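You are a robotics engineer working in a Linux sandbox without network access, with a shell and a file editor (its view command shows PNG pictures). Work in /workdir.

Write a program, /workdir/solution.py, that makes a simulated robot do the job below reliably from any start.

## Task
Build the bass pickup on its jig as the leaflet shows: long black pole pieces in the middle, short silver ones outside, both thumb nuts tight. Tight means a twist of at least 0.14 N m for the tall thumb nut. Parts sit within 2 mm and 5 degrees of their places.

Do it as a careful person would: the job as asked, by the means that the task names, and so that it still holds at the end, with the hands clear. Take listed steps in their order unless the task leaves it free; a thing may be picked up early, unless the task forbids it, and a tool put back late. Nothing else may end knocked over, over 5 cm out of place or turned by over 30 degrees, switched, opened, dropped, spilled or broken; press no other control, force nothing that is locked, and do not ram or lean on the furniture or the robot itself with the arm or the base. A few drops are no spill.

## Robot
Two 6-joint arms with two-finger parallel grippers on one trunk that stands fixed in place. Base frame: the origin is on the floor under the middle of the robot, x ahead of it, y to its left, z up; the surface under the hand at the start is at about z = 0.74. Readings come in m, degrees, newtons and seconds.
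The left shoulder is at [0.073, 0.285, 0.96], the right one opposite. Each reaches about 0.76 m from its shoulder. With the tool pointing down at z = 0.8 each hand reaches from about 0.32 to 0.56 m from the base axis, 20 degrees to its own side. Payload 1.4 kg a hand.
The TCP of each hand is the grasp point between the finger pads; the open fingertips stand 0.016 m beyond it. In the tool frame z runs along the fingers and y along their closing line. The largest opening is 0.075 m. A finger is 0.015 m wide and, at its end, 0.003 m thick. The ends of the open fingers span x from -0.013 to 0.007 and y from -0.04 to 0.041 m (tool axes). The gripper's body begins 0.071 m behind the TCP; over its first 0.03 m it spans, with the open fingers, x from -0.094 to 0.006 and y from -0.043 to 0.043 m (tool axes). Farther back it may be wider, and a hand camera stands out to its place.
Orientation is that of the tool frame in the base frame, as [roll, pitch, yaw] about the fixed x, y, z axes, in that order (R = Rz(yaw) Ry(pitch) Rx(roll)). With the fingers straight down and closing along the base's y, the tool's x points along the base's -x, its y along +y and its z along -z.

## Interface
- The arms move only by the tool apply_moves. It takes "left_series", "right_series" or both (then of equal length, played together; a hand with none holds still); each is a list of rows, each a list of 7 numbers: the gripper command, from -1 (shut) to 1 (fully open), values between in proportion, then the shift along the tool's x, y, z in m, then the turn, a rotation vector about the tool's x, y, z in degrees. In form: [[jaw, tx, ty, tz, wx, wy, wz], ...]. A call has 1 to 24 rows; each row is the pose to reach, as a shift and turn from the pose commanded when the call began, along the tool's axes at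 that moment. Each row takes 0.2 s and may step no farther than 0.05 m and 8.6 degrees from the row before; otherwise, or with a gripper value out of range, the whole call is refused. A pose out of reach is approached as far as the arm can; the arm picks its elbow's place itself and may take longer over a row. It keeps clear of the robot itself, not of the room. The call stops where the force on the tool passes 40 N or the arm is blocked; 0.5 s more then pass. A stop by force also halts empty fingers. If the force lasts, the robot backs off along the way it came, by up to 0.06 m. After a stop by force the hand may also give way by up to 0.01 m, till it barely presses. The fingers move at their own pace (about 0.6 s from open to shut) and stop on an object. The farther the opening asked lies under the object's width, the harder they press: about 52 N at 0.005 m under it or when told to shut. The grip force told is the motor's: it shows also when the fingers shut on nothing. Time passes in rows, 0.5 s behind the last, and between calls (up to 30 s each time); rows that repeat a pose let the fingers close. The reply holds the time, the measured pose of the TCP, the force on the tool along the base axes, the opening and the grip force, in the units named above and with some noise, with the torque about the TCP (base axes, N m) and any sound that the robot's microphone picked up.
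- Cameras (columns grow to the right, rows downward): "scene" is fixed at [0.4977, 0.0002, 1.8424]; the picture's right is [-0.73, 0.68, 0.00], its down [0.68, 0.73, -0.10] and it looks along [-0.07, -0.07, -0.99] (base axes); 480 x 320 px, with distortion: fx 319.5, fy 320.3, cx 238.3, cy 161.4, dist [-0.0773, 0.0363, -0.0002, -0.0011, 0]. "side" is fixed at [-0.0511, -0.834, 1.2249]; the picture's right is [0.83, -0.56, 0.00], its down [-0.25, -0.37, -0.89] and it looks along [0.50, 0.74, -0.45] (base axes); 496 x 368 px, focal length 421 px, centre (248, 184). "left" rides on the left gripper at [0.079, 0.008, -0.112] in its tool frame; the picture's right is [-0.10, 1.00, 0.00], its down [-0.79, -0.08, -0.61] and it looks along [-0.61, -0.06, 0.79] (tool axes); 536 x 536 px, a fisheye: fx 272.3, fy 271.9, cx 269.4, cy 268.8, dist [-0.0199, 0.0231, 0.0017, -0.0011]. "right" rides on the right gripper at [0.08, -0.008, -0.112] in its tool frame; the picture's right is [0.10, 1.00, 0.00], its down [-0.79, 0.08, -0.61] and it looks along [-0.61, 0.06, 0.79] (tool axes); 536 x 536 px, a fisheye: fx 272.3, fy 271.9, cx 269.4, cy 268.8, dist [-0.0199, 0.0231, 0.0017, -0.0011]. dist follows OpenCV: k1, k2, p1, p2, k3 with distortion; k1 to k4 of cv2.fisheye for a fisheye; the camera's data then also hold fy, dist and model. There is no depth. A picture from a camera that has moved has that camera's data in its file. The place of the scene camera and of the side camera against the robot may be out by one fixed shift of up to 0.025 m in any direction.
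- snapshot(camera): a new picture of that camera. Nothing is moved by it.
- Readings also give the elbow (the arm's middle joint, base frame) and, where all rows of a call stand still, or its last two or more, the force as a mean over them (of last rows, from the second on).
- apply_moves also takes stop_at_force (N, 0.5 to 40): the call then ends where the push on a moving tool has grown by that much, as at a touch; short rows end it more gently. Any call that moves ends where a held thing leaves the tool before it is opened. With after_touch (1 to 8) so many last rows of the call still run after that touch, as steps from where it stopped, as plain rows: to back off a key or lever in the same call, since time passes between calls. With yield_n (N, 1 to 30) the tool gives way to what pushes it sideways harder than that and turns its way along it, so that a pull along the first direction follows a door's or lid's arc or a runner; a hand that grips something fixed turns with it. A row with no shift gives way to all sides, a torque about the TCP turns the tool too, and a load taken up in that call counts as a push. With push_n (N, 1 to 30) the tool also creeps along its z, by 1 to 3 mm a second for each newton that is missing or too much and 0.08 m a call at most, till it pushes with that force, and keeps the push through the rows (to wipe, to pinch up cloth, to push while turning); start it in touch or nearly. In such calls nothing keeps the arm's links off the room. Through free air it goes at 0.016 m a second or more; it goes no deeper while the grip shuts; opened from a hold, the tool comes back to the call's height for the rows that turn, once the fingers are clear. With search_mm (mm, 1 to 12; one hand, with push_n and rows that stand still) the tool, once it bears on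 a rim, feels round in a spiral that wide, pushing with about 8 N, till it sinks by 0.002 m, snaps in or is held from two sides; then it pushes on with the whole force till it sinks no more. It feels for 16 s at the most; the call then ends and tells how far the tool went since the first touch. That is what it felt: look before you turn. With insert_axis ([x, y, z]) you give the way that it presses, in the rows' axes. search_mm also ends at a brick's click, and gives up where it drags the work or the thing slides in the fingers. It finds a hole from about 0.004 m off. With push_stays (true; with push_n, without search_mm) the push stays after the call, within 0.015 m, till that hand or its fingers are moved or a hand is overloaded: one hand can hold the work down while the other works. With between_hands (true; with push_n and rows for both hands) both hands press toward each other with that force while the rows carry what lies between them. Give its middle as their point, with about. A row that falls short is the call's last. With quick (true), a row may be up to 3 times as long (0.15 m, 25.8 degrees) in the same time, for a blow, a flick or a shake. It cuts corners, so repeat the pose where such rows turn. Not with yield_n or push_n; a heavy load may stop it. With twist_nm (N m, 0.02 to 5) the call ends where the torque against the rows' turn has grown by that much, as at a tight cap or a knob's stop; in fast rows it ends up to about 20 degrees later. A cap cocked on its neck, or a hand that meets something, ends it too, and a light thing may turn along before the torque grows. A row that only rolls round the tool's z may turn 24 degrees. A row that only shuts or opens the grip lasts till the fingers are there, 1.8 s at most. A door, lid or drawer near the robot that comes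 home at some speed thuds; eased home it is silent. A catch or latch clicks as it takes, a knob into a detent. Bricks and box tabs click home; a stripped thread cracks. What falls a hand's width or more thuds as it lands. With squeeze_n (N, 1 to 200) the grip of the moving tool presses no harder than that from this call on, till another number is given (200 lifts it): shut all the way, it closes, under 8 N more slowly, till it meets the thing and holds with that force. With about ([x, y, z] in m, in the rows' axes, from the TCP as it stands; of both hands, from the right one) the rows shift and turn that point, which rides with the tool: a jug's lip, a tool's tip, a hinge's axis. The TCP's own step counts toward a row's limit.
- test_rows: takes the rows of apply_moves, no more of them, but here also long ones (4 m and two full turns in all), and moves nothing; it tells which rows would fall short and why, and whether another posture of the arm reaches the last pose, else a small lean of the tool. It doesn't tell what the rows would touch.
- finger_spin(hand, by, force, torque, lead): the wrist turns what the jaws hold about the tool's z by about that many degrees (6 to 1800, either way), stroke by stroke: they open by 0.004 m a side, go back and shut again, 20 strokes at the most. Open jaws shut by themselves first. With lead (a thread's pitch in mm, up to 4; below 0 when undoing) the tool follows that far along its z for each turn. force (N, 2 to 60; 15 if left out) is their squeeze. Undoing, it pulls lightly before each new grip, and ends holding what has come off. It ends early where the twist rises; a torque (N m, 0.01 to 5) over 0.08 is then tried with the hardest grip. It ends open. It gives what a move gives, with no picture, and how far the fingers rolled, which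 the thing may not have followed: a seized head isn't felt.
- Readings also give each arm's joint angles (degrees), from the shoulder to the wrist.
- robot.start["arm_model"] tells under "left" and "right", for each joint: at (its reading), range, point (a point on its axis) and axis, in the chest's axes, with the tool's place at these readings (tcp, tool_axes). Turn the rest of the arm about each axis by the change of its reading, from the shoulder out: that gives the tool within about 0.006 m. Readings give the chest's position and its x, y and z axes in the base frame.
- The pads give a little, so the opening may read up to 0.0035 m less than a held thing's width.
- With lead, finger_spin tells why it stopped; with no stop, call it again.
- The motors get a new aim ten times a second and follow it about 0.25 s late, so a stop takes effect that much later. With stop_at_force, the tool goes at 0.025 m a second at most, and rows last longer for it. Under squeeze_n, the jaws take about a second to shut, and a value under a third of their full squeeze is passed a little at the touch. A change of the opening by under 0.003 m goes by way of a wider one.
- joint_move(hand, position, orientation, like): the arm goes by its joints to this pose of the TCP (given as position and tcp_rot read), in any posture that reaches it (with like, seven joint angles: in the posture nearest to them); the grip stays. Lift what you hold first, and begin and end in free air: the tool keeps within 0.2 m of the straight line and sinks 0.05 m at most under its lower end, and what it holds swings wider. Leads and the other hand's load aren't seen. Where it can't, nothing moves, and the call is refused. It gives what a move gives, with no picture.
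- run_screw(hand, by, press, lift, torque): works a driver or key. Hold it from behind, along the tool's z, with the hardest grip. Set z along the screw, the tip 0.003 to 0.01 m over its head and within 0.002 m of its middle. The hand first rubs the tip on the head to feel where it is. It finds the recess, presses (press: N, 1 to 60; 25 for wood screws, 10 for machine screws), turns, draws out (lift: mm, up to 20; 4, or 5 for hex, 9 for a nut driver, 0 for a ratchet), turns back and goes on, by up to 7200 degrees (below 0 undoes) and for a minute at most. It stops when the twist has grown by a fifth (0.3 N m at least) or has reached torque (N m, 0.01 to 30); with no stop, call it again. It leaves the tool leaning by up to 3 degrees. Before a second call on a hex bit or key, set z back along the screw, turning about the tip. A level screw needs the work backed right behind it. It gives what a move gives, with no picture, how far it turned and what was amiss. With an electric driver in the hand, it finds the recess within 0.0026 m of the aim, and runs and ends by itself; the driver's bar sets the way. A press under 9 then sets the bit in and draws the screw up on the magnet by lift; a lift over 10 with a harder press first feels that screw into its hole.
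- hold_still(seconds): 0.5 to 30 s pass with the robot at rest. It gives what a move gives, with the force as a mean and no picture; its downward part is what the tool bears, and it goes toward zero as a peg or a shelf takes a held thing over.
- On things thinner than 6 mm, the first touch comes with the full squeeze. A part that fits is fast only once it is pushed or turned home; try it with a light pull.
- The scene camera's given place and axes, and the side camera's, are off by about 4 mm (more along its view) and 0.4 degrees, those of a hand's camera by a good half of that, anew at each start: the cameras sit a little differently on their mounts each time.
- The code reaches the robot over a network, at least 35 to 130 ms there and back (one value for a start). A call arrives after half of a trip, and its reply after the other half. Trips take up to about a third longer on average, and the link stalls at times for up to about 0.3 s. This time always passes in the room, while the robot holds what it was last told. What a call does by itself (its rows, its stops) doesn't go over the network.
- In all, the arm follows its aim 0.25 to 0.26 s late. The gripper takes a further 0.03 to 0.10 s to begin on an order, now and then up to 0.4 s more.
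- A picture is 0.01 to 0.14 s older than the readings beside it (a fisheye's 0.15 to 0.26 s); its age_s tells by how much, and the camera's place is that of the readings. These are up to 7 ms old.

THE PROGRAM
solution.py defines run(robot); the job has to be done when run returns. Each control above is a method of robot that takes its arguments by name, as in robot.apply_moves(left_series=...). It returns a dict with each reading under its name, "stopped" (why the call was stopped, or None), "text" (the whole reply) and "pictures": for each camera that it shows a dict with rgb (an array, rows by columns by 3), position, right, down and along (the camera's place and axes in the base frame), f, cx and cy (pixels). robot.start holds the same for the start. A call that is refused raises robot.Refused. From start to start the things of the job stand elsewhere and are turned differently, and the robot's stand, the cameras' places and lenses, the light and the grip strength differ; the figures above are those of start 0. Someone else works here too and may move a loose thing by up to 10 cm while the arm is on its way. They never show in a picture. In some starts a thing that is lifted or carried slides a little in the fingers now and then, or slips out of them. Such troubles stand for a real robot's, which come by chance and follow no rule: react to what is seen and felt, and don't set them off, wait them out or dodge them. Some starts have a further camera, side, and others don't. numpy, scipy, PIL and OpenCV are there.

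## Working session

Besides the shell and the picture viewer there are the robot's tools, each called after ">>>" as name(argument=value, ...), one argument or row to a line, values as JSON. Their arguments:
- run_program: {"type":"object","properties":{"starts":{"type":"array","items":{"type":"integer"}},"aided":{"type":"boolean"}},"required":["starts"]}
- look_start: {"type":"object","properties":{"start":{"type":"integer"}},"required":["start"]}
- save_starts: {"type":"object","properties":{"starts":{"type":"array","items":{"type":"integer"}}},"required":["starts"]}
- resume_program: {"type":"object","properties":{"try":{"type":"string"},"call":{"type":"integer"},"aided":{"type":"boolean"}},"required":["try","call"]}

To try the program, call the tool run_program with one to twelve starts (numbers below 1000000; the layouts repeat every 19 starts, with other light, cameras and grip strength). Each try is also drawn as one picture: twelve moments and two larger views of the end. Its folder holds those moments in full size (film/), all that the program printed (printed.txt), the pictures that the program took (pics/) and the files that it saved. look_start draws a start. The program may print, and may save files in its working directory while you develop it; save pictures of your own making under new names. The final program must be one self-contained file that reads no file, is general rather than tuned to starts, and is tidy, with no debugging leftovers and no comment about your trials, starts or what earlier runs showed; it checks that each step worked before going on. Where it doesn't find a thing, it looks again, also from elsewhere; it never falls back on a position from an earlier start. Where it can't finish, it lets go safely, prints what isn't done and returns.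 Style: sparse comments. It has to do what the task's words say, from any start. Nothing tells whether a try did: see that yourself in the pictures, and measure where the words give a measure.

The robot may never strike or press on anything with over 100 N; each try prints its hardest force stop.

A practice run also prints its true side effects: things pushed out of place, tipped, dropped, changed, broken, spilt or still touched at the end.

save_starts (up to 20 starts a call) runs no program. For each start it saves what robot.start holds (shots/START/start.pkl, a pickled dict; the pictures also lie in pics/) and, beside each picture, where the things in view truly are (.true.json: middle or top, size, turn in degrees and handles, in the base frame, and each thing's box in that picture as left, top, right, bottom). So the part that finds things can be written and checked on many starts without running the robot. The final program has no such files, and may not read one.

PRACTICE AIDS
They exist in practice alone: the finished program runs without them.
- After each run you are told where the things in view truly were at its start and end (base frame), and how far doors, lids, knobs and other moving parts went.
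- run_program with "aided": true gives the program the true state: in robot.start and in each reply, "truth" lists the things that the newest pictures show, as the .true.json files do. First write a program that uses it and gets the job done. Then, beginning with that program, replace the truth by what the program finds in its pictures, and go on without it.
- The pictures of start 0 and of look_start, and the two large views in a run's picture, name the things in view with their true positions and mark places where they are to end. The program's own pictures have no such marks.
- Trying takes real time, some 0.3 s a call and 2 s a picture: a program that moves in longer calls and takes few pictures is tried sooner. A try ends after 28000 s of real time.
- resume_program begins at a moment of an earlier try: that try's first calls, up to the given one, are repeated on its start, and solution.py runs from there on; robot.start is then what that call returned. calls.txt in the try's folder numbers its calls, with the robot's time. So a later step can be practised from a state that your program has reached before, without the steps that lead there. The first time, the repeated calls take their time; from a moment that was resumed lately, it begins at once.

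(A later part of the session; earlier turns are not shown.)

```bash
cd /workdir; cat src/i_job.py
```

```text
# ---------------------------------------------------------------- the job

# Where a part sits on the plate (the plate and the nuts on the jig). Then, in mm: how high over that it first meets its
# guides, how far it sinks to be on them, under which height it may be let go, and to which it is lowered. Then how well
# it is aimed, in mm and degrees.
Seat = collections.namedtuple("Seat", "kind T entry bite free low aim twist")
SEATS = ([Seat("plate", place(z=JIG_TOP), STUD_TOP - JIG_TOP, 1.8, 4, 0, 0.55, 0.3)]
         + [Seat("spacer", place(x, 0, PLATE_TOP, 90), PIN_TOP - PLATE_TOP, 1.8, 4, 0, 0.5, 1) for x in (39.5, -39.5)]
         + [Seat("bar", place(z=PLATE_TOP), 3.4, 1.6, 1.8, 0, 0.45, 0.6)]
         + [Seat("coil", place(0, y, 7.6), PIN_TOP - 7.6, 1.8, 3, 0, 0.55, 0.5) for y in (-16, 16)]
         + [Seat("long pole", place(*p, PLATE_TOP), 18.6, 1.8, 9, 4, 0.6, 9) for p in INNER]
         + [Seat("short pole", place(*p, PLATE_TOP), 18.6, 1.8, 10, 5.5, 0.6, 9) for p in OUTER]
         + [Seat("shell", place(z=PLATE_TOP), 17.5, 1.8, 3, 0, 0.6, 0.35)]
         + [Seat("nut", place(*p, JIG_TOP + 5.6), STUD_TOP - JIG_TOP - 5.6, 1.8, 7.8, 5.5, 0.6, 9) for p in STUDS])
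ASIDE = [(0, 0)] * 3 + [(1.2, 0), (-1.2, 0), (0, 1.2), (0, -1.2), (0, 0),
                        (1.3, 1.3), (-1.3, -1.3), (1.3, -1.3), (-1.3, 1.3)]
MOUTH = np.array([(r * np.cos(a), r * np.sin(a), 18.6) for r in (1.5, 3) for a in np.arange(8) * np.pi / 4]) * MM
COIL_TOPS = np.array(list(itertools.product((-19, 0, 19), (-22, -10, 10, 22), [20.2]))) * MM
SHOULDER_JOINT = np.eye(6)[1]
THREAD = 0.8
TIGHT = 0.22
NUT_OPENING = 0.036
PATIENCE = 3600


class Fastener:
    """Screws the nut in the hand down its stud, stroke by stroke. The height is that over its seat, in mm."""

    def __init__(self, job, arm, nut, seat, yaw, height):
        self.job, self.arm, self.hold, self.nut, self.seat, self.height = job, arm, arm.hold, nut, seat, height
        self.low, self.high = self.stroke_range(yaw)
        trace("strokes", self.low, self.high)

    def tool(self, yaw, above=0.0):
        return self.job.jig.T @ self.seat.T @ place(z=self.height + above, yaw=yaw) @ self.hold.G

    def heading(self):
        middle = (self.low + self.high) / 2
        return middle + wrap(yaw_of(inv(self.job.jig.T @ self.seat.T) @ self.arm.T @ inv(self.hold.G)) - middle)

    def stroke_range(self, now):
        """The yaws about now between which the hand can turn the nut."""
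        yaws = now + np.arange(-150, 151, 7.5)
        margin = self.arm.margin(np.array([[self.tool(yaw, up) for yaw in yaws] for up in (-self.height, 6)])).min(0)
        low = high = len(yaws) // 2
        while high - low < 18:
            ahead, behind = margin[low - 1], margin[high + 1]
            if max(ahead, behind) < (3 if high - low < 12 else 12):
                break
            low, high = (low - 1, high) if ahead > behind else (low, high + 1)
        return yaws[low], yaws[high]

    def wind(self, start, end, **options):
        """Turns the held nut clockwise. Gives the reason if the robot stopped."""
        yaws = np.linspace(start, end, int((start - end) / 7.5) + 2)
        rows = self.arm.led([self.tool(yaw, -2) for yaw in yaws], 0.6)
        stopped = self.arm.send(rows, 0.0, **options)
        trace("wind", stopped and stopped[:60], "lag", rows[-1] - self.arm.q, self.torque(), self.arm.width * 1e3)
        return stopped

    def torque(self):
        """The twist that the held nut bears about its axis."""
        moment, force = (self.arm.reply[self.arm.name + key] for key in ("_moment", "_force"))
        return (moment - np.cross(self.arm.T[:3, :3] @ self.hold.pad, force))[2]

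    def tighten(self, start):
        """Turns on in small steps while the twist rises. Tells whether the nut is tight."""
        felt = []
        for yaw in start - np.arange(0, 48, 3):
            if self.wind(yaw, yaw - 3):
                return False
            felt.append(self.torque())
            if len(felt) > 2 and felt[-1] > TIGHT + 0.08 and felt[-2] > TIGHT:
                return True
            if len(felt) > 8 and max(felt[-3:]) < 0.14:
                return False
        return sorted(felt)[-4] > TIGHT

    def swing_back(self):
        """Lets go and turns back, high enough for the fingertips to pass over the shell."""
        arm, now = self.arm, self.heading()
        arm.held = None
        self.nut.put(self.job.jig.pose @ self.seat.T @ place(z=self.height), spread(0.3, 2, 0.7, 0.1), self.job.jig)
        arm.send([arm.angles(self.tool(now, 1))] * 4, NUT_OPENING)
        with contextlib.suppress(Mishap):
            arm.go(*[self.tool(yaw, 9) for yaw in np.linspace(now, self.high, 10)], self.tool(self.high, 1))

    def look(self):
        """Corrects the hand's place and the nut's height. Tells whether the nut is on its stud."""
        quality = self.job.world.observe(self.job.look_at_seat(self.arm, self.seat), self.nut)
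        seen = (inv(self.seat.T) @ self.nut.local)[2, 3] / MM
        self.height = max(0.0, self.height + 0.6 * (seen - self.height))
        trace("nut", quality, seen)
        return quality > 0.25

    def take_again(self):
        """Shuts the fingers on the nut if they get round it. Tells whether they hold it."""
        arm, tool = self.arm, self.tool(self.high, 0.3)
        with contextlib.suppress(Mishap):
            arm.settle(tool, (1.5, 1.5, 1.2, 3, 3, 9), 3)
            trace("round", arm.miss(tool)[0])
            if norm(arm.miss(tool)[0][:3]) < 4:
                arm.shut()
        return arm.fits(self.hold)

    def run(self):
        """Tells whether the nut got tight."""
        gripped, stiff, tight, unseen = True, False, 0, 0
        for stroke in range(70):
            start = self.heading()
            if gripped and stiff:
                stiff = self.tighten(start)
                tight += stiff
            elif gripped:
                stiff = bool(self.wind(start, min(self.low, start - 3), twist_nm=TIGHT))
            self.height = max(0.0, self.height - THREAD * (start - self.heading()) / 360)
            trace("turned", start - self.heading(), self.height, gripped, stiff, tight)
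            self.swing_back()
            if stroke % 3 == 0 or stiff or unseen or not gripped:
                unseen = 0 if self.look() else unseen + 1
            if tight >= (1 if self.height < 2 else 2):
                return True
            if unseen > 1 and not gripped:
                break
            gripped = self.take_again()
        return False


class Job(Bench):

    # ---- taking and laying down

    def look_at(self, arm, thing, tipped=False):
        """A picture of a loose part and of what stands near it. Gives how well the part was seen."""
        view = arm.view()
        for mark in self.world.all("jig", "tray", "rack"):
            if norm(mark.centre - thing.centre) < 0.14:
                quality = self.world.observe(view, mark, *[SLID] * (mark is not self.jig))
                if mark is thing.parent and quality < 0.25 and not thing.fresh:
                    self.lose(mark, mark.centre)
                    raise Mishap("the " + mark.kind + " is not where it was")
        slacks = [] if thing.parent and thing.kind in ROUND else [level_cov(thing.T, 4, 0.2, 0.2, 5)]
        if tipped and thing.kind in LEANING:
            slacks.append(TIPPED)
        return self.world.observe(view, thing, *slacks, least=0.22, gain=0.1)

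    def approach(self, thing, grip):
        """Brings the open fingers round the part, watching it on the way down."""
        arm, style = grip.arm, grip.hold.style
        planned, seen = thing.T, [0.0 if thing.fresh else 0.5]

        def tool(height):
            return raised(off_table(thing.T @ grip.hold.G)[0], height)

        def watch(first=False):
            seen.append(self.look_at(arm, thing, first or tilt_of(thing.T) > 3))
            if len(seen) > 3 and max(seen) < 0.22:
                self.refute(thing)
                raise Mishap("there is no " + thing.kind + " where one seemed to be")
            if seen[-1] < 0.4 * seen[-2] - 0.02:
                self.lose(thing, thing.centre)
                raise Mishap("the " + thing.kind + " is not where it was")
            if (np.abs(untwist(inv(planned) @ thing.T)) > 10 * UNITS).any():
                raise Mishap("the " + thing.kind + " has moved")

        thing.missed += 1
        self.arrive(arm, self.over(arm, tool(55), 0), opening=0.075)
        watch(True)
        arm.line(tool(max(12, thing.shape.high[2] / MM - style.tip + 9)), opening=min(grip.opening + 0.012, 0.075))
        watch()
        across = 1.3 if grip.opening - style.width * MM > 0.008 else 0.8
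        arm.settle(tool((arm.T[2, 3] - tool(0)[2, 3]) / MM), (2 * across, 2 * across, 4, 2, 2, 2), 2)
        arm.line(tool(3), step=10, opening=grip.opening)
        along = 1.0 if thing.kind in ROUND or thing.kind == "plate" else 2.0
        for attempt in range(4):
            watch()
            miss = np.abs(arm.miss(tool(0))[0])
            if attempt and (miss < np.array([along, across, 0.9, 1.2, 1.2, 1.3]) * (1 + 0.35 * attempt)).all():
                break
            arm.settle(tool(0), (along, across, 0.8, 1, 1, 1))
        thing.missed = 0
        trace("grasp", arm.miss(tool(0))[0])

    def grasp(self, thing, grip):
        arm, hold = grip.arm, grip.hold
        thing.put(thing.pose @ grip.like, 0.0, thing.parent)
        self.approach(thing, grip)
        self.emptied.append(thing.centre)
        thing.fresh = False
        arm.shut()
        trace("width", arm.width * 1e3)
        if not arm.fits(hold):
            arm.grip(grip.opening)
            arm.rise(35)
            self.refute(thing)
            raise Mishap("the fingers missed the " + thing.kind)
        self.attach(arm, thing, hold)

    def pick(self, thing, grip):
        arm, holder = grip.arm, thing.parent
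        self.grasp(thing, grip)
        arm.rise()
        if holder:
            holder.loosen(spread(1.5, 0, 0, 1.5))
        self.check_held(arm, arm.view(), *self.slides(arm))

    def attach(self, arm, thing, hold):
        """The closing fingers have drawn the part to their middle."""
        thing.put(thing.pose, 0.0, arm)
        arm.held, arm.hold = thing, hold
        pinch = hold.G @ frame(hold.pad)
        A = adjoint(pinch)
        thing.loosen(A @ sigmas(0.4, 2, 0.3, 2, 1, 0.1 if thing.kind in ROUND else 2) @ A.T)
        self.world.assume(arm.pose.inv() @ thing.pose @ pinch, frame(hold.pad), sigmas(99, 0.25, 99, 0.5, 99, 0.5))

    def check_held(self, arm, view, *slips):
        """Follows the part if it has slipped about the pads in one of these ways."""
        thing = arm.held
        if not arm.fits(arm.hold):
            raise Mishap("the " + thing.kind + " has left the fingers")
        A = adjoint(inv(thing.local) @ frame(arm.hold.pad))
        return self.world.observe(view, thing, *[A @ slip @ A.T for slip in slips], least=0.3, gain=0.13, most=20)

    @staticmethod
    def slides(arm):
        """A carried part may slide down between the pads and swing about them."""
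        slip, down = sigmas(0.7, 0.1, 0.7, 0.3, 5, 0.3), arm.T[2, :3] * [1, 0, 1] * 2.5 * MM
        slip[:3, :3] += np.outer(down, down)
        return slip, slip * 6

    def release(self, arm, opening):
        thing = arm.held
        arm.grip(opening)
        thing.put(thing.pose, spread(0.5, 0.5, 0.5, 0.5))
        arm.held = None

    def lay_down(self, arm, T, opening):
        thing = arm.held
        self.arrive(arm, raised(T, 30) @ inv(thing.local))
        self.check_held(arm, self.with_jig(arm.view()), *self.slides(arm))
        arm.line(raised(T, 5) @ inv(thing.local), step=12)
        arm.settle(raised(T, 3) @ inv(thing.local), (3, 3, 2, 1.2, 1.2, 4))
        arm.line(raised(T, -3) @ inv(thing.local), step=6)
        self.release(arm, opening)
        arm.rise()
        T = frame((*thing.T[:2, 3], T[2, 3]), T[:3, :3])
        thing.put(known(T if thing.kind in ROUND else resting(thing.shape, T)), level_cov(T, 2.5, 0.2, 0.2, 3))
        self.look_at(arm, thing)

    def rake(self, thing, grip, pull, T):
        arm = grip.arm
        self.approach(thing, grip)
        start = thing.T @ grip.hold.G
        thing.put(known(T), spread(9, 0.2, 0.2, 14))
        way = np.linspace(0, 1, int(norm(pull) / 0.003))
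        arm.play(arm.led([shifted(start, pull * s - UP * 3 * MM * min(1, 4 * s)) for s in way], 0.85))
        trace("raked", arm.miss(shifted(start, pull))[0])
        arm.rise()
        arm.rise(opening=0.075)
        if self.look_at(arm, thing) < 0.35:
            self.lose(thing, thing.centre)

    # ---- setting a part in its seat

    def base(self, seat):
        return self.jig if seat.kind in ("plate", "nut") else self.world.all("plate")[0]

    def look_at_seat(self, arm, seat, *slips):
        view = arm.view()
        self.world.observe(view, self.jig)
        kinds = {"bar": "spacer", "coil": "spacer", "nut": "shell"}.get(seat.kind, "coil")
        for thing in self.world.all(kinds, "plate" if seat.kind != "nut" else None):
            if thing.seat:
                self.world.observe(view, thing)
        if arm.held:
            self.check_held(arm, view, *slips)
        return view

    def offset(self, arm, seat, goal):
        """The held part's pose against its seat in the seat's axes, and how each joint changes that."""
        part = arm.held
        D = inv(self.base(seat).T @ goal) @ part.T
        return untwist(D) / UNITS, np.kron(np.eye(2), D[:3, :3]) @ adjoint(inv(part.local)) @ arm.J / UNITS[:, None]

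    def guided(self, arm, seat, goal):
        """Whether the held part has gone onto its guides."""
        x = self.offset(arm, seat, goal)[0]
        rise = abs(x[4]) * DEG * arm.held.shape.high[0] / MM / 2
        return x[2] + rise < seat.entry - seat.bite and norm(x[:2]) < 2.8

    @staticmethod
    def check_swing(arm):
        low, high = SEATING.get(arm.held.kind, (-90, 90))
        if not low - 8 < pitch_of(inv(arm.held.local)) < high + 10:
            raise Mishap("the " + arm.held.kind + " has swung in the fingers")

    def aim(self, arm, seat, goal, aside):
        """Nudges the part over its seat, to where lowering the shoulder alone will bring it onto its guides."""
        tolerance = np.array([seat.aim, seat.aim, 2.4, 1.2, 0.9, seat.twist])
        for attempt in range(10):
            self.look_at_seat(arm, seat, *self.slides(arm))
            self.check_swing(arm)
            x, J = self.offset(arm, seat, goal)
            x[2] -= seat.entry
            onto = np.eye(6) - np.outer(J[:, 1], np.eye(6)[2]) / J[2, 1]
            onto[2] = np.eye(6)[2]
            miss = (np.r_[aside, 4.5, 0, 0, 0] - onto @ x) / tolerance
            trace("aim", x, miss)
            allowed = 1 + np.array([1, 1, 2, 2, 2, 1]) * 0.12 * (attempt + 1)
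            if self.guided(arm, seat, goal) or (np.abs(miss) < allowed).all():
                break
            arm.nudge(arm.best_nudge(miss, onto @ J / tolerance[:, None]))
< truncated lines 315-317 >
...e shoulder. Tells whether the part went onto its guides."""
        x, J = self.offset(arm, seat, goal)
        start = arm.q + SHOULDER_JOINT * arm.friction[0, 1]
        down = start + SHOULDER_JOINT * max(0, x[2] - seat.entry + 4) / -J[2, 1]
        arm.play([*np.linspace(start, down, 4)[1:], down, down])
        for more in (0.35, 0.7):
            if self.offset(arm, seat, goal)[0][2] > seat.entry - seat.bite - 0.8:
                arm.play([down + SHOULDER_JOINT * more] * 3)
        self.look_at_seat(arm, seat, sigmas(0.1, 0.1, 0.1, 0.1, 3, 0.1))
        trace("tap", self.offset(arm, seat, goal)[0] - np.eye(6)[2] * seat.entry, self.guided(arm, seat, goal))
        return self.guided(arm, seat, goal)

    def lower(self, arm, seat, goal):
        """Down the guides. Tells whether the part may be let go."""
        for deeper in (1.5, 4):
            arm.line(self.tool_for(arm, seat, goal, seat.low - deeper), step=5)
            trace("lowered", self.offset(arm, seat, goal)[0])
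            if self.offset(arm, seat, goal)[0][2] < seat.free:
                break
        if "pole" not in seat.kind:
            return True
        self.look_at_seat(arm, seat, sigmas(0.2, 0.1, 0.2, 0.1, 12, 0.1))
        x = self.offset(arm, seat, goal)[0]
        trace("down", x)
        return x[2] < seat.entry - 5 and norm(x[:2]) < 3.5 and norm(x[3:5]) < 8

    def feel_depth(self, arm, seat, goal):
        """A round part that does not sink stands on the rim, and that tells how far it is from the camera."""
        part = arm.held
        if part.kind in ROUND and abs(self.offset(arm, seat, goal)[0][2] - seat.entry) < 8:
            part.loosen(along_sight(part, inv(arm.mount.T) @ part.T, 3))
            over_seat = (self.base(seat).pose @ goal).inv() @ part.pose
            self.world.assume(over_seat, place(z=seat.entry), sigmas(99, 99, 0.5, 99, 99, 99))

    def tool_for(self, arm, seat, goal, height):
        return raised(self.base(seat).T @ goal, height) @ inv(arm.held.local)

    def insert(self, arm, seat, goal):
        self.check_swing(arm)
        self.arrive(arm, self.tool_for(arm, seat, goal, seat.entry + 24))
        self.look_at_seat(arm, seat, *self.slides(arm))
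        arm.line(self.tool_for(arm, seat, goal, seat.entry + 7), step=10)
        for aside in ASIDE:
            self.aim(arm, seat, goal, aside)
            if self.tap(arm, seat, goal) and self.lower(arm, seat, goal):
                return
            self.feel_depth(arm, seat, goal)
            x, J = self.offset(arm, seat, goal)
            arm.nudge(SHOULDER_JOINT * max(5, seat.entry + 5 - x[2]) / J[2, 1])
        raise Mishap("the " + seat.kind + " does not go into its seat")

    def centre(self, arm, bar, seat, goal):
        """The bar has play between the spacers. The open fingers round it take it again to slide it to their middle."""
        plate, opening = self.base(seat), arm.opening
        for attempt in range(7):
            view = self.look_at_seat(arm, seat)
            bar.put(plate.pose @ goal, spread(1.2, 0.05, 0.05, 1), plate)
            quality = self.world.observe(view, bar)
            off = (inv(goal) @ bar.local)[0, 3]
            trace("centre", quality, off / MM)
            if quality < 0.4 or abs(off) < (0.7 + 0.05 * attempt) * MM:
                return
            arm.shut()
            middle = shifted(arm.T, -min(1.2 + 0.3 * attempt, 2) * off * bar.T[:3, 0])
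            arm.settle(middle, (0.5, 0.6, 0.8, 0.8, 0.8, 0.8), 3)
            arm.grip(opening)

    def sits(self, thing, seat, goal, views):
        """Whether the pictures show the part in its seat rather than near it."""
        base, qualities = self.base(seat), []
        for cov in (spread(0.5, 0.3, 0.2, min(seat.twist, 0.8)), spread(2.5, 4, 4, 3)):
            with self.world.supposing():
                thing.put(base.pose @ goal, cov, base)
                qualities.append(np.mean([self.world.observe(view, thing, least=0.2) for view in views]))
                moved = (apply(inv(base.T @ goal) @ thing.T, thing.shape.rims[:, :3]) - thing.shape.rims[:, :3]) / MM
        astray = np.abs(moved).max() > 2.8 and moved[:, 2].min() > -1.5
        trace("sits", thing.kind, np.array(qualities), moved.min(0), moved.max(0))
        return qualities[0] > (max(0.25, qualities[1] - 0.12) if astray else 0.2)

    def plugged(self, view, pole, seat):
        """Whether the picture shows a pole in its hole; an empty hole shows the coil's copper."""
        camera, plate = inv(view.camera().T), self.base(seat).T
        others = [t for t in self.world.all("long pole", "short pole") if t.seat and t is not pole]
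        screens = view.screens + [(t.shape, camera @ t.T) for t in others]
        colours = []
        for points in (apply(camera @ plate @ seat.T, MOUTH), apply(camera @ plate, COIL_TOPS)):
            for shape, T in screens:
                points = points[~shape.blocks(apply(inv(T), points), inv(T)[:3, 3], 0.8 * MM)]
            if len(points) < 4:
                return True
            colours.append(np.log(np.median(view.sample(view.lens(points)[None])[0], 0).clip(0) + 5))
        trace("plugged", colours[0] - colours[1], (colours[0] - colours[1]) @ [1, 0, -1])
        return (colours[0] - colours[1]) @ [1, 0, -1] < 1.15

    def press_home(self, arm, pole, seat):
        """Presses on the pole's top with the shut fingertips. Gives how many mm higher than its seat they find it."""
        top, R = apply(self.base(seat).T @ seat.T, UP * pole.shape.high[2]), arm.T[:3, :3]
        tip = FINGERTIPS[0] - [1.5 * MM, 0, 0]
        for depth in (6, 14, 24):
            arm.line(raised(frame(top - R @ tip, R), -depth), step=7, opening=0.0)
            height = (apply(arm.T, FINGERTIPS)[:, 2].min() - top[2]) / MM
            trace("pressed", (apply(arm.T, tip) - top) / MM, height)
            if height < 1.8 or height > 10:
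                break
        arm.rise(25)
        return height

    def confirm_pole(self, arm, pole, seat, goal):
        base = self.base(seat)
        pole.put(base.pose @ goal, spread(0.4, 0.2, 0.1, 1), base)
        for attempt in range(2):
            if not self.plugged(self.look_at_seat(arm, seat), pole, seat):
                break
            height = self.press_home(arm, pole, seat)
            if abs(height) < 3:
                pole.seat = seat
                return
            if attempt and 3 < height < 10:
                pole.put(base.pose @ raised(goal, height), spread(0.4, 1, 1, 1))
                raise Mishap("the " + seat.kind + " sticks in its hole")
            arm.grip(0.03)
        self.lose(pole, pole.centre)
        raise Mishap("the " + seat.kind + " is not in its seat")

    def confirm(self, arm, thing, seat, goal):
        if "pole" in seat.kind:
            return self.confirm_pole(arm, thing, seat, goal)
        base = self.base(seat)
        views = [self.look_at_seat(arm, seat)]
        if not self.sits(thing, seat, goal, views):
            views = self.views_of(apply(base.T @ goal, thing.shape.middle), 0.17)
            if not self.sits(thing, seat, goal, views):
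                thing.put(base.pose @ goal, spread(3, 5, 6, 4))
                quality = np.mean([self.world.observe(view, thing, spread(8, 8, 15, 15), least=0.3) for view in views])
                thing.fresh = True
                if quality < 0.35:
                    self.lose(thing, thing.centre)
                raise Mishap("the " + seat.kind + " is not in its seat")
        thing.put(base.pose @ goal, spread(0.4, 0.2, 0.1, min(seat.twist, 0.8)), base)
        self.world.observe(views[-1], thing)
        thing.seat = seat

    # ---- the nuts

    def screw(self, arm, nut, seat, goal, height):
        fastener = Fastener(self, arm, nut, seat, yaw_of(inv(seat.T) @ goal), height)
        tight = fastener.run()
        arm.grip(NUT_OPENING)
        arm.rise(35)
        if not tight:
            self.lose(nut, nut.centre)
            raise Mishap("the nut does not go down its stud")
        nut.seat = seat

    def on_stud(self, nut, seat):
        T = inv(self.jig.T @ seat.T) @ nut.T
        return norm(T[:2, 3]) < 4 * MM and T[2, 3] < seat.entry * MM and tilt_of(T) < 8

    def screw_on(self, nut, seat):
        """Goes on with a nut that is on its stud already."""
        height = max(0.0, (inv(self.jig.T @ seat.T) @ nut.T)[2, 3] / MM)
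        nut.put(self.jig.pose @ seat.T @ place(z=height), spread(0.3, 2, 0.7, 0.1))
        grips = Planner(self.world, self.arms, nut).grips(nut.T, True, 1)
        if not grips:
            raise Failure("the nut on its stud is out of reach")
        grip = cheapest(grips)
        self.grasp(nut, grip)
        self.screw(grip.arm, nut, seat, seat.T @ grip.like, height)

    # ---- the whole

    def choose(self, seat, planners):
        """A part for the seat and a way for it, with the place where it is laid down if it needs a new grip."""
        goal, options = raised(self.base(seat).T @ seat.T, seat.low), []
        for thing, planner in planners:
            way = planner.direct(thing.T, goal)
            if way:
                options.append((way.cost, thing, way, None))
        for thing, planner in planners:
            staged = min([option[0] for option in options] + [9]) > 4.5 and planner.staged(thing.T, goal)
            if staged:
                options.append((staged[0] + 2.5, thing, *staged[1:]))
        for thing, planner in planners:
            relaid = not options and tilt_of(thing.T) > 45 and thing.kind in LYING and planner.relaid(thing.T, goal)
            if relaid:
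                options.append((relaid[0] + 5, thing, *relaid[1:]))
        return cheapest(options, (np.inf, None, None, None))

    def advance(self, seat):
        """Brings a part into the seat, or to a better place for that."""
        things = self.find(seat.kind)
        for thing in things:
            if seat.kind == "nut" and self.on_stud(thing, seat):
                return self.screw_on(thing, seat)
        planners = [(thing, Planner(self.world, self.arms, thing)) for thing in things]
        cost, thing, way, via = self.choose(seat, planners)
        for far, planner in planners if cost > 11 and seat.kind in RAKED else ():
            raked = planner.raked(far.T)
            if raked and (not way or raked[0].cost < way.take.cost - 1):
                trace("rake", far, raked[0].arm, raked[0].cost, raked[1] * 1e3, raked[2][:2, 3] * 1e3, yaw_of(raked[2]))
                return self.rake(far, *raked)
        if not way:
            return self.make_room(planners[0][0])
        trace("way", thing, way.take, way.put, via is not None and (via[:2, 3], yaw_of(via)))
        if via is not None:
            return self.move(thing, way, via)
        self.pick(thing, way.take)
        arm, goal = way.put.arm, seat.T @ way.put.like
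        self.insert(arm, seat, goal)
        if seat.kind == "nut":
            return self.screw(arm, thing, seat, goal, seat.entry - 3)
        self.release(arm, way.put.opening)
        if seat.kind == "bar":
            self.centre(arm, thing, seat, goal)
        arm.rise()
        self.confirm(arm, thing, seat, goal)

    def make_room(self, thing):
        """Sets a pole aside that stands in the way of the fingers."""
        for pole in sorted(self.loose("short pole"), key=lambda pole: norm(pole.centre - thing.centre)):
            if pole is not thing and "pole" in thing.kind and norm(pole.centre - thing.centre) < 0.04:
                seat = next(seat for seat in SEATS if seat.kind == pole.kind and not self.filled(seat))
                goal = raised(self.base(seat).T @ seat.T, seat.low)
                staged = Planner(self.world, self.arms, pole).staged(pole.T, goal)
                if staged:
                    return self.move(pole, *staged[1:])
        self.refute(thing)
        raise Mishap("no " + thing.kind + " can be taken")

    def move(self, thing, way, T):
        self.pick(thing, way.take)
        self.lay_down(way.put.arm, T @ way.put.like, way.put.opening)
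        if way.put.hold.style.upside_down:
            self.lose(thing, thing.centre)

    def recover(self):
        """Leaves both hands empty and above the things."""
        for arm in self.arms:
            if arm.held and not arm.fits(arm.hold):
                self.lose(arm.held, arm.T[:3, 3])
                arm.held = None
            if arm.T[2, 3] < TRAVEL - 0.02:
                arm.rise()
            if arm.held:
                self.lay_aside(arm)

    def lay_aside(self, arm):
        """Lays the held part on the table nearby: upright if the grip allows it, else on its side, else as it hangs."""
        part, opening = arm.held, min(arm.width + 0.012, 0.075)
        planner = Planner(self.world, [arm], part)
        for rest in (np.eye(4), LYING.get(part.kind, np.eye(4)), resting(part.shape, frame(R=part.T[:3, :3]), 0)):
            places, cost = planner.free_places(rest, 0.035)
            places = (places[:, None] @ planner.likes).reshape(-1, 4, 4)
            tools = places @ inv(part.local)
            distance = np.linalg.norm((tools - arm.T)[:, :3, 3], axis=1)
            cost = np.repeat(cost, len(planner.likes)) + effort(arm, tools) + 3 * distance
            for v in np.argsort(cost)[:200]:
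                if cost[v] < np.inf and planner.room(off_table(tools[v])[0], opening / MM, raised(places[v], -99)) > 0:
                    return self.lay_down(arm, places[v], opening)
        raise Mishap("there is no place for the " + part.kind)

    def filled(self, seat):
        return any(thing.seat is seat for thing in self.world.things)

    def fill(self, seat):
        for _ in range(15):
            try:
                self.recover()
                self.advance(seat)
            except Mishap as mishap:
                print("trying again:", mishap)
                trace("MISHAP", mishap)
                for arm in self.arms:
                    arm.troubles.append((arm.ideal(arm.T), 1))
            if self.filled(seat):
                return
            if max(arm.reply["time_s"] for arm in self.arms) > PATIENCE:
                break
        raise Failure("the " + seat.kind + " could not be put in")

    def leave(self):
        """Puts down what the hands hold and takes them out of the way."""
        for _ in range(3):
            with contextlib.suppress(Mishap):
                self.recover()
        for arm in self.arms:
            with contextlib.suppress(Mishap):
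                arm.grip(0.075 if arm.held else arm.opening)
                self.park(arm)


def run(robot):
    job = Job(robot)
    try:
        job.survey()
        for seat in SEATS:
            job.fill(seat)
    except (Failure, Mishap) as failure:
        print("giving up:", failure)
    job.leave()
    left = [seat.kind for seat in SEATS if not job.filled(seat)]
    print("not done: " + ", ".join(left) if left else "the pickup is built and both nuts are tight")
```

```bash
cd /workdir; cat src/h_job.py; sed -n 312,320p src/i_job.py
```

```text
# ---------------------------------------------------------------- getting about and looking

# Where the left hand's camera looks at first: the spot (None for the jig), yaw, pitch and distance.
TOUR = [(None, -85, 0, 0.24), (None, 25, 0, 0.25), ((0.64, 0.22), 0, 15, 0.30), ((0.55, 0.5), 30, 0, 0.31),
        ((0.30, 0.36), 20, -20, 0.32), ((0.29, 0.1), -50, -20, 0.31)]
JIG_AREA = (0.33, 0.67, -0.22, 0.27)
SWEEP = [np.array([x, y * sign, TABLE]) for x, sign in ((0.29, 1), (0.47, -1), (0.65, 1))
         for y in np.arange(-0.51, 0.52, 0.17)]


class Failure(Exception):
    """The job can't be finished."""


class Bench:
    def __init__(self, robot):
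        self.robot, self.world = robot, World()
        self.arms = [Arm(robot, self.world, name) for name in SIDE]
        self.jig, self.doubts, self.emptied = None, [], []

    def over(self, arm, T, height=TRAVEL):
        """A frame above T that the arm reaches, clear of the leaflet."""
        T = shifted(T, UP * max(0, height - T[2, 3]))
        inward = unit((shoulder(arm.side) - T[:3, 3]) * [1, 1, 0])
        nearer = (shifted(T, inward * step) for step in np.arange(0, 0.12, 0.005))
        return next((U for U in nearer if arm.margin(U) > 1 and self.before_leaflet(U)), T)

    def before_leaflet(self, T):
        return all(leaflet.shape.clearance(apply(inv(leaflet.T) @ T, OPEN_HAND)).min() > 0.025
                   for leaflet in self.world.all("leaflet"))

    def travel(self, arm, T, opening=None):
        """Up, across and down to T, once the other hand is out of the way."""
        for other in self.arms:
            if other is not arm and norm(other.T[:3, 3] - self.rest(other)[:3, 3]) > 0.05:
                self.park(other)
        self.cross(arm, T, opening)

    def arrive(self, arm, T, opening=None):
        """Travels to T for fine work. Near the edge of its reach the arm's commanded pose drifts, so it is set anew."""
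        self.travel(arm, T, opening)
        arm.command(arm.sent)

    def cross(self, arm, T, opening=None):
        def high(U):
            hanging = apply(U @ arm.held.local, arm.held.shape.rims[::20, :3]) if arm.held else np.zeros((0, 3))
            lowest = np.vstack([apply(U, OPEN_HAND), hanging])[:, 2].min()
            return self.over(arm, U, max(TRAVEL, U[2, 3] + TABLE + 0.08 - lowest))

        start, end = high(arm.T), high(T)
        between = [arm.base @ forward(arm.side, q)[0] for q in np.linspace(arm.ideal(start), arm.ideal(end), 8)[1:-1]]
        arm.go(start, *map(high, between), end, T, opening=opening, free=True)

    def rest(self, arm):
        return frame((0.2, -0.5 * arm.side, 0.95), downward(-50 * arm.side))

    def park(self, arm):
        self.cross(arm, self.rest(arm))

    def aimed(self, arm, point, yaw, pitch, distance, off=0.4):
        """The tool's frame that has the point in the free part of its camera's picture."""
        R = downward(yaw, pitch)
        return frame(point - R @ (arm.mount.local[:3, 3] + distance * np.array([-np.sin(off), 0, np.cos(off)])), R)

    def view_from(self, arm, spot, yaw, pitch, distance):
        for lean in range(pitch, 60, 3):
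            T = self.aimed(arm, np.array([*spot[:2], TABLE]), yaw, lean, distance)
            if arm.margin(T) > 6:
                break
        return self.visit(arm, T)

    def visit(self, arm, T):
        """A picture from T, or from as near to it as the hand gets."""
        with contextlib.suppress(Mishap):
            self.travel(arm, T, opening=0.075)
        return arm.view()

    def views_of(self, point, distance, count=2):
        """The steepest pictures of the point that the hands can take, each from another side."""
        options, views, rays = [], [], []
        for arm, swing, pitch, off, more in itertools.product(
                self.arms, range(-100, 101, 25), range(-20, 61, 10), (0.1, 0.35), (0, 0.04, 0.1)):
            T = self.aimed(arm, point, bearing(arm, point) + swing, pitch, distance + more, off)
            if T[2, 3] > TRAVEL - 0.02 and arm.margin(T) > 6:
                ray = unit(apply(T, arm.mount.local[:3, 3]) - point)
                options.append((2 * (1 - ray[2]) + 5 * more + 0.1 * arm.shunned(T), ray, arm, T))
        for _ in range(count):
            options.sort(key=lambda o: o[0] + sum(2 * max(0, 0.45 - norm(o[1] - ray)) for ray in rays)
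                         + np.abs(o[2].ideal(o[3]) - o[2].q).max() / 600)
            for _, ray, arm, T in itertools.islice((o for o in options if self.before_leaflet(o[3])), 1):
                views.append(self.world.keep(self.with_jig(self.visit(arm, T))))
                rays.append(ray)
        return views

    def with_jig(self, view):
        if clearness(view, self.jig.shape, self.jig.T) > 0.12:
            self.world.observe(view, self.jig, least=0.45)
        return view

    def find_jig(self, arm):
        for yaw, distance in ((25, 0.36), (60, 0.33), (0, 0.33)):
            view = self.view_from(arm, (0.47, -0.05 * arm.side), yaw * arm.side, 0, distance)
            for _, T in TEMPLATES["jig"][0].spots([view], [clear_part(view)], JIG_AREA, 2, 1.5):
                jig = self.jig or self.world.add("jig", known(T), spread(40, 0.3, 0.05, 8))
                if self.world.observe(view, jig, least=0.45, guess=inv(view.camera().T) @ T) > 0.45:
                    self.jig = jig
                    return view
                if not self.jig:
                    self.world.forget(jig)
        raise Failure("the jig is not to be seen")

    def survey(self):
        for arm in self.arms:
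            arm.find_mount(arm.view(self.robot.start["pictures"][arm.name]))
        for arm in self.arms[::-1]:
            self.park(arm)
            if not arm.mounted:
                arm.find_mount(arm.view())
        views = []
        for arm in self.arms:
            views.append(self.world.keep(self.find_jig(arm)))
            for spot, yaw, pitch, distance in TOUR:
                spot = np.array(spot) * [1, -arm.side] if spot else self.jig.centre
                view = self.view_from(arm, spot, -yaw * arm.side, pitch, distance)
                views.append(self.world.keep(self.with_jig(view)))
        finder = Finder(self.world, views)
        finder.search_leaflet()
        finder.search()
        self.doubts = sorted(finder.doubts, key=lambda doubt: -doubt[0])
        for kind in LOOKS:
            for point in self.likely(kind)[:2]:
                if finder.missing(kind):
                    self.search_at(point, kind)

    def likely(self, kind):
        """Places where a part that is missing may be."""
        holders = [holder.centre for holder in self.world.all(HOLDERS.get(kind))]
        return holders + [point for _, doubted, point in self.doubts if doubted == kind]

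    def search_at(self, point, kind):
        self.doubts = [doubt for doubt in self.doubts if doubt[1] != kind or norm(doubt[2] - point) > 0.05]
        before = list(self.world.things)
        finder = Finder(self.world, self.views_of(np.array([*point[:2], TABLE + 0.01]), 0.22))
        finder.search(around(point, 0.135), closely=True)
        for thing in self.world.things:
            thing.fresh = thing.fresh or thing not in before

    def loose(self, kind):
        return [thing for thing in self.world.all(kind) if not thing.seat]

    def search_until_found(self, points, kind):
        for point in points:
            if not self.loose(kind):
                self.search_at(point, kind)

    def find(self, kind):
        """The loose parts of a kind. Looks for one that was just lost, and goes on looking until there is one."""
        for thing in self.loose(kind):
            if thing.missed > 2:
                self.refute(thing)
        lost = [point for quality, doubted, point in self.doubts if doubted == kind and quality >= 1]
        for point in lost[:1]:
            self.search_at(point, kind)
            self.doubts.insert(0, (0.9, kind, point))
        places = lost[1:] + self.emptied[:1] * (not lost and kind not in ROUND) + self.likely(kind)[:5]
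        start = (lost + places + [self.jig.centre])[0]
        self.search_until_found(places + sorted(SWEEP, key=lambda p: norm(p - start)), kind)
        if not self.loose(kind):
            refuted, self.world.refuted = self.world.refuted, []
            self.search_until_found([point for doubted, point, _ in refuted if doubted == kind] + places, kind)
        if not self.loose(kind):
            raise Failure("no " + kind + " is to be found")
        return self.loose(kind)

    def refute(self, thing):
        self.world.refuted.append((thing.kind, thing.centre, thing.T[:3, 2]))
        self.lose(thing, thing.centre)

    def lose(self, thing, point):
        """The thing is not where it was thought to be, but may be near the point."""
        self.doubts = [(1.0, t.kind, point) for t in self.world.things if thing in (t, t.parent)] + self.doubts
        self.world.forget(thing)
            if self.guided(arm, seat, goal) or (np.abs(miss) < allowed).all():
                break
            arm.nudge(arm.best_nudge(miss, onto @ J / tolerance[:, None]))

    def tap(self, arm, seat, goal):
        """Lowers the shoulder. Tells whether the part went onto its guides."""
        x, J = self.offset(arm, seat, goal)
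        start = arm.q + SHOULDER_JOINT * arm.friction[0, 1]
        down = start + SHOULDER_JOINT * max(0, x[2] - seat.entry + 4) / -J[2, 1]
```

```bash
cd /workdir; ls runs | tail -30; ls runs/029_start205 runs/029_start201; ls runs/029_start205/pics | wc -l; cat runs/029_start205/printed.txt | head -60; cat src/e_arm.py
```

```text
024_start95
024_start97
024_start99
025_start110
026_start103
027_start115
027_start117
027_start119
027_start121
027_start122
027_start123
027_start124
027_start127
027_start128
027_start129
027_start130
027_start132
028_start130
029_start200
029_start201
029_start202
029_start203
029_start204
029_start205
029_start206
029_start207
029_start208
029_start209
029_start210
029_start211
runs/029_start201:
calls.txt
film.png
printed.txt
solution.py

runs/029_start205:
calls.txt
film.png
printed.txt
solution.py
0
trying again: the long pole is not in its seat
trying again: the fingers missed the long pole
trying again: no long pole can be taken
trying again: the long pole has moved
trying again: the fingers missed the long pole
trying again: there is no long pole where one seemed to be
trying again: there is no long pole where one seemed to be
trying again: there is no long pole where one seemed to be
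trying again: there is no long pole where one seemed to be
trying again: there is no long pole where one seemed to be
trying again: there is no long pole where one seemed to be
trying again: there is no long pole where one seemed to be
trying again: there is no long pole where one seemed to be
trying again: there is no long pole where one seemed to be
giving up: the long pole could not be put in
not done: long pole, short pole, short pole, short pole, short pole, shell, nut, nut


# ---------------------------------------------------------------- the arms

LOWEST = np.array([-148, -88, 26, -88, 2, -118.0])
HIGHEST = np.array([173, 118, 175, 88, 178, 118.0])
WRIST = np.array([[0, 0, 1.0], [0, 1, 0], [-1, 0, 0]])
LINKS = [(0.02, 0, 0), (0, 0, 0.264), (0.245, 0, 0.06), (0.074, 0, 0), (0, 0, 0), (0.1663, 0, -0.044)]
BACKLASH = np.array([0.16, 0.04, 0.02, 0.02, 0.08, 0.1])
FRICTION = np.array([0.4, 1.0, 0.9, 0.6, 0.5, 0.6])
NUDGE_ERROR = np.array([0.06, 0.1, 0.15, 0.08, 0.08, 0.1])
# What to expect, and how surely: each joint's offset, its give under load and its backlash, then the shoulder's pose.
ARM_ERRORS = np.array([
    np.r_[0, 0.5, -0.6, 0.5, 0, 0, 0, -0.7, -0.5, -6.4, -1, 0, np.zeros(10), -0.74, 0],
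    np.r_[0.5, 0.6, 0.6, 2.4, 1.7, 2.4, 0.01, 0.5, 1, 1.7, 2, 1, BACKLASH, 20, 20, 20, 0.25, 0.3, 0.01]])
STAND = (0.188, 0.47, 0.91)
HAND_CORNERS = np.array([*itertools.product((-94, 6), (-45, 45), (-60, -110)), *itertools.product([6], (-40, 40), [15]),
                         *itertools.product([90], (-45, 45), [-112])]) * MM
SUBSETS = np.array(list(itertools.product((0, 1), repeat=6)), float)


def shoulder(side):
    return np.array([0.06, -0.3 * side, 0.96])


def forward(side, q):
    """The tool's frame, and its twist for a degree of each joint."""
    axes = np.array([(0, 0, side), (0, 1, 0), (0, 1, 0), (0, 1, 0), (0, 0, -side), (side, 0, 0)], float)
    R, p, lines = np.eye(3), shoulder(side), []
    for axis, angle, link in zip(axes, q - np.array([0, 0, 90, 0, 90, 0]), LINKS):
        lines.append(np.r_[p, R @ axis])
        R = R @ turn(axis * angle * DEG)
        p = p + R @ link
    R, lines = R @ WRIST, np.array(lines)
    return frame(p, R), np.c_[np.cross(lines[:, 3:], p - lines[:, :3]) @ R, lines[:, 3:] @ R].T * DEG


def inverse(side, T):
    """Joint angles for one or many tool frames. Out of reach, the elbow comes out straight."""
    R = T[..., :3, :3]
    w = T[..., :3, 3] - R @ [0.044, 0, 0.1663] - shoulder(side)
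    a = np.arctan2(w[..., 1], w[..., 0])
    c, s = np.cos(a)[..., None], np.sin(a)[..., None]
    M = R @ WRIST.T
    ahead, across = c * M[..., 0, :] + s * M[..., 1, :], c * M[..., 1, :] - s * M[..., 0, :]
    pitch = np.arctan2(-M[..., 2, 0], ahead[..., 0])
    x, z = np.hypot(w[..., 0], w[..., 1]) - 0.02 - 0.074 * np.cos(pitch), w[..., 2] + 0.074 * np.sin(pitch)
    d, upper, lower = np.hypot(x, z), 0.264, np.hypot(0.245, 0.06)
    lift = np.pi / 2 - np.arctan2(z, x) - np.arccos(np.clip((upper ** 2 + d * d - lower ** 2) / (2 * upper * d), -1, 1))
    elbow = np.arccos(np.clip((d * d - upper ** 2 - lower ** 2) / (2 * upper * lower), -1, 1)) + np.arctan2(0.06, 0.245)
    return np.stack([side * a, lift, elbow, pitch - lift - elbow + np.pi / 2,
                     np.pi / 2 - side * np.arcsin(np.clip(across[..., 0], -1, 1)),
                     side * np.arctan2(-across[..., 2], across[..., 1])], -1) / DEG


def downward(yaw, pitch=0.0):
    """Fingers down, closing level, their tips leaning toward the yaw by the pitch."""
    return rot("z", yaw) @ rot("y", 180 - pitch)


def read_pose(reply, name):
    R = Rotation.from_euler("xyz", reply[name + "_tcp_rot"], degrees=True).as_matrix()
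    return frame(reply[name + "_position"], R)


class Mishap(Exception):
    """A step went wrong and is to be tried again."""


class Arm:
    """Moves in true places; its joint readings are off by errors that the world's filter follows."""

    def __init__(self, robot, world, name):
        self.robot, self.world, self.name, self.side = robot, world, name, SIDE[name]
        self.error = ARM_ERRORS[0].copy()
        self.at = world.allot(self, np.diag(ARM_ERRORS[1] ** 2))
        self.friction, self.extra = np.array([FRICTION, FRICTION]), np.zeros((2, 6))
        self.q, self.held, self.hold, self.opening, self.mounted = None, None, None, 0.075, False
        self.troubles = []
        ahead = frame((0.43, -0.3 * self.side, 0.8), downward(0))
        self.locate(inverse(self.side, ahead))
        world.assume(self.pose, shifted(ahead, [1.5 * MM, 0, 0]), sigmas(1.4, 1.2, 1.4, 99, 99, 99))
        self.q = None
        self.take(robot.start)
        self.sent = self.q.copy()
        view = View(robot.start["pictures"][name])
        self.mount = Frame(world, inv(read_pose(robot.start, name)) @ view.T, spread(2.3, 2.3, 0.15, 0.15))
        self.mount.parent = self

    def correct(self, change):
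        self.error = self.error + change
        self.locate(self.q)

    def locate(self, q):
        self.q = q
        by_error = np.c_[np.eye(6), np.diag(self.load(q)), np.eye(6)]
        at_shoulder = frame(shoulder(self.side))
        self.base = at_shoulder @ twist(self.error[18:] * UNITS) @ inv(at_shoulder)
        T, self.J = forward(self.side, q + by_error @ self.error[:18])
        self.T = self.base @ T
        self.pose = known(self.T)
        self.pose.H[:, self.at] = np.c_[self.J @ by_error, adjoint(inv(T) @ at_shoulder) * UNITS]

    def load(self, q):
        T, J = forward(self.side, q)
        return T[2, :3] @ (J[:3] + np.cross(J[3:].T, [0, 0, -0.1]).T) / DEG

    def take(self, reply):
        self.reply, self.width = reply, reply[self.name + "_gripper_width"]
        q = np.array(reply[self.name + "_joint angles"], float)[[0, 1, 3, 4, 5, 6]]
        T, J = forward(self.side, q)
        weight = 1 / (np.array([0.1] * 3 + [0.04] * 3) * UNITS)
        A, miss = J * weight[:, None], untwist(inv(T) @ read_pose(reply, self.name)) * weight
        q += np.linalg.solve(A.T @ A + np.eye(6) / 0.04 ** 2, A.T @ miss)
        if self.q is not None:
            moved, P, i = q - self.q, self.world.P, np.arange(self.at.start, self.at.stop)
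            self.error[12:18] = np.clip(self.error[12:18] - moved * (np.abs(moved) > 0.06), -BACKLASH, BACKLASH)
            keep = np.where(np.abs(moved) > 2 * BACKLASH + 0.1, 0, 0.8)
            P[i[12:18]] *= keep[:, None]
            P[:, i[12:18]] *= keep
            P[i[12:18], i[12:18]] += (0.3 * BACKLASH + 0.02) ** 2
            P[i[:6], i[:6]] += 0.006 ** 2 * (np.abs(moved) + np.abs(moved).mean())
        self.locate(q)

    def ideal(self, T):
        return inverse(self.side, inv(self.base) @ T)

    def angles(self, T):
        """The joint readings at which the tool truly is at T."""
        q = self.ideal(T)
        return q - self.error[:6] - self.error[6:12] * self.load(q)

    def margin(self, T):
        """Degrees to the nearest joint limit, or about as many to the robot's stand."""
        q = self.ideal(T) - self.error[:6]
        x, y, z = np.moveaxis(T[..., :3, :3] @ HAND_CORNERS.T + T[..., :3, 3:], -2, 0)
        clear = np.max([x - STAND[0], np.abs(y) - STAND[1], z - STAND[2]], 0).min(-1)
        return np.minimum(np.minimum(q - LOWEST, HIGHEST - q).min(-1), clear / (2 * MM))

    def shunned(self, T):
        """A cost for frames like those at which something went wrong."""
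        q = self.ideal(T)
        return sum(weight * np.exp(-((q - bad) ** 2).sum(-1) / 400) for bad, weight in self.troubles)

    def call(self, series, **options):
        try:
            reply = self.robot.apply_moves(**{self.name + "_series": series}, **options)
        except self.robot.Refused as refusal:
            self.aim_anew()
            return str(refusal)
        self.take(reply)
        stopped = reply["stopped"]
        if "out of reach" in reply["text"]:
            self.troubles.append((self.sent - self.error[:6], 10))
            stopped = stopped or "a pose is out of reach"
        if stopped:
            self.aim_anew()
        return stopped

    def aim_anew(self):
        """Rows count from the commanded pose, which is not known once a move has ended early."""
        self.sent = self.q.copy()
        for back in (0, 2, 5):
            if self.command(np.clip(self.q - back * np.array([1, 0.4, 0, 0, 0, 0]), LOWEST + back, HIGHEST - back)):
                return

    def command(self, q):
        """Sets the commanded pose outright."""
        T = forward(self.side, q)[0]
        try:
            self.take(self.robot.joint_move(
                hand=self.name, position=T[:3, 3].tolist(), like=np.insert(q, 2, 0).tolist(),
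                orientation=Rotation.from_matrix(T[:3, :3]).as_euler("xyz", degrees=True).tolist()))
        except self.robot.Refused:
            return False
        self.sent = q
        return True

    def send(self, rows, opening=None, **options):
        """Sends joint angles, a row for each. Gives the reason if the robot stopped."""
        self.opening = self.opening if opening is None else opening
        rows = np.clip(rows, LOWEST - [0, 0, 8, 0, 0, 0], HIGHEST)
        way = [self.sent]
        for q in rows:
            x = untwist(inv(forward(self.side, way[-1])[0]) @ forward(self.side, q)[0])
            size = max(norm(x[:3]) / 0.048, norm(x[3:]) / (8.4 * DEG))
            way += [q] if size < 1 else list(np.linspace(way[-1], q, int(np.abs(q - way[-1]).max() / 1.5) + 3)[1:])
        for i in range(1, len(way), 24):
            back = inv(forward(self.side, self.sent)[0])
            moves = [untwist(back @ forward(self.side, q)[0]) / np.array([1] * 3 + [DEG] * 3) for q in way[i:i + 24]]
            self.sent = way[i + len(moves) - 1]
            stopped = self.call([[self.jaw(), *map(float, move)] for move in moves], **options)
            if stopped:
                return stopped

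    def jaw(self):
        return float(np.clip(self.opening / 0.0375 - 1, -1, 1))

    def play(self, rows, opening=None):
        stopped = self.send(rows, opening)
        if stopped:
            raise Mishap(stopped.split(";")[0])

    def steps(self, waypoints):
        """Rows that lead through the waypoints, in steps that the robot takes."""
        way = np.array([self.sent, *waypoints])
        legs = [np.linspace(a, b, int(np.abs(b - a).max() / 3) + 2)[:-1] for a, b in zip(way, way[1:])]
        way = np.vstack(legs + [way[-1]])
        frames = [forward(self.side, q)[0] for q in way]
        x = np.array([untwist(inv(a) @ b) for a, b in zip(frames, frames[1:])])
        cost = np.maximum(np.linalg.norm(x[:, :3], axis=1) / 0.042, np.linalg.norm(x[:, 3:], axis=1) / (8 * DEG))
        done = np.r_[0, np.cumsum(cost + 1e-9)]
        at = np.linspace(0, done[-1], int(done[-1]) + 2)[1:]
        return np.stack([np.interp(at, done, way[:, j]) for j in range(6)], 1)

    def drag(self, direction, extra=0.0):
        """How far the command has to lead for the joints to move."""
        ahead, back = self.friction + extra
        return np.where(direction > 0, ahead, -back) * (direction != 0)

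    @staticmethod
    def lack(direction, short):
        """What each joint's lead lacked, in either direction."""
        return np.array([np.clip(sign * short, -0.4, 0.4) * (direction == sign) for sign in (1, -1)])

    def go(self, *frames, opening=None, free=False):
        """Through the frames by the joints, leading each joint by its friction, which moves in free air teach."""
        goals = [self.angles(T) for T in frames]
        last = goals[-1] - goals[-2]
        direction = np.sign(last) * (np.abs(last) > 0.3)
        lead = goals[-1] + self.drag(direction) * 0.85
        self.play([*self.steps(goals), lead, lead, goals[-1]], opening)
        self.extra *= 0.6
        if free:
            lack = self.lack(direction * (np.abs(last) > 2), goals[-1] - self.q)
            self.friction = np.clip(self.friction + 0.2 * lack, 0.6 * FRICTION, 1.5 * FRICTION)

    def line(self, T, step=15, opening=None):
        """Straight to T, so many mm a row. The joints are led from the first row on, so that they start together."""
        x = untwist(inv(self.T) @ T)
        count = int(max(norm(x[:3]) / MM, norm(x[3:]) / DEG * 5) / step - 0.01) + 1
        rows = np.array([self.angles(self.T @ twist(x * (i + 1) / count)) for i in range(count)])
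        total = rows[-1] - self.q
        led = rows + 0.85 * self.drag(np.sign(total) * (np.abs(total) > 0.3))
        self.play([*led, led[-1], led[-1], rows[-1]], opening)
        self.extra *= 0.6

    def rise(self, mm=30, opening=None):
        self.line(raised(self.T, mm), opening=opening)

    def led(self, frames, share):
        """Rows from the first frame through the others, each moving joint led by a share of its friction."""
        rows = np.array([self.angles(T) for T in frames])
        rate = np.gradient(rows, axis=0)
        rows += share * self.drag(np.sign(rate) * (np.abs(rate) > 0.1))
        return [*rows[1:], rows[-1]]

    def nudge(self, change):
        """Small joint moves: a short kick frees a joint from its friction for a moment."""
        direction = np.sign(change)
        slack = np.clip(direction * BACKLASH + self.error[12:18], -2 * BACKLASH, 2 * BACKLASH)
        change = change + slack * (direction != 0)
        goal, drag, far = self.q + change, self.drag(direction, self.extra), np.abs(change) > 0.55
        kick = np.where(far, goal + 0.85 * drag, self.q + drag + 2.5 * change)
        rows = [*self.steps([np.where(far, kick, self.q)])] * int(far.any())
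        self.play([*rows, kick, goal, goal])
        lack = self.lack(direction, goal - self.q)
        self.extra = np.clip(0.9 * self.extra + 0.5 * lack, -0.4 * FRICTION, 0.4 * FRICTION)

    def best_nudge(self, miss, by_joint):
        """The joint moves that leave the least error, given that each moved joint lands a little off."""
        A = by_joint[None] * SUBSETS[:, None, :]
        size = (by_joint ** 2).sum(0)
        change = np.linalg.solve(A.transpose(0, 2, 1) @ A + np.diag(0.003 * size + 1e-6), (miss @ A)[..., None])[..., 0]
        left = ((change @ by_joint.T - miss) ** 2).sum(1)
        scatter = SUBSETS * NUDGE_ERROR ** 2 + np.minimum(0.35 * np.abs(change), 0.2) ** 2
        k = np.argmin(left + 0.6 * scatter @ size)
        return change[k] * SUBSETS[k]

    def miss(self, T):
        """The way to T in mm and degrees (along the pads, across them and up), and what each joint does to it."""
        across = unit(self.T[:3, 1] * [1, 1, 0])
        axes = np.kron(np.eye(2), np.array([np.cross(across, UP), across, UP]) @ self.T[:3, :3]) / UNITS[:, None]
        return axes @ untwist(inv(self.T) @ T), axes @ self.J

    def settle(self, T, tolerance, tries=6):
        for _ in range(tries):
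            miss, J = self.miss(T)
            change = self.best_nudge(miss / tolerance, J / np.array(tolerance)[:, None])
            if (np.abs(miss) < tolerance).all() or not change.any():
                return
            self.nudge(change)

    def grip(self, opening):
        self.play([self.sent] * 2, opening)

    def shut(self):
        self.play([self.sent] * 5, 0.0)

    def fits(self, hold):
        return max(hold.style.width - 4.5, 0.7) < self.width / MM < hold.style.width + 3

    def view(self, picture=None):
        view = View(picture or self.robot.snapshot(camera=self.name)["pictures"][self.name])
        view.camera = lambda: self.mount.pose
        view.screens = [(Jaws(self.width), inv(self.mount.local))]
        return view

    def find_mount(self, view):
        """The fingers in the picture tell where the camera sits on the hand."""
        seen = self.mount.pose.inv() @ self.pose
        before = self.world.cov(seen) + spread(0.25, 0.25, 0.05, 0.05)
        best = fit(view, Jaws(self.width), seen.T, before, tries=3000)
        self.mounted = best.quality > 0.6
        if self.mounted:
            self.world.learn(seen, before, best.pose, best.cov)ls: cannot access 'runs/029_start205/pics': No such file or directory
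```

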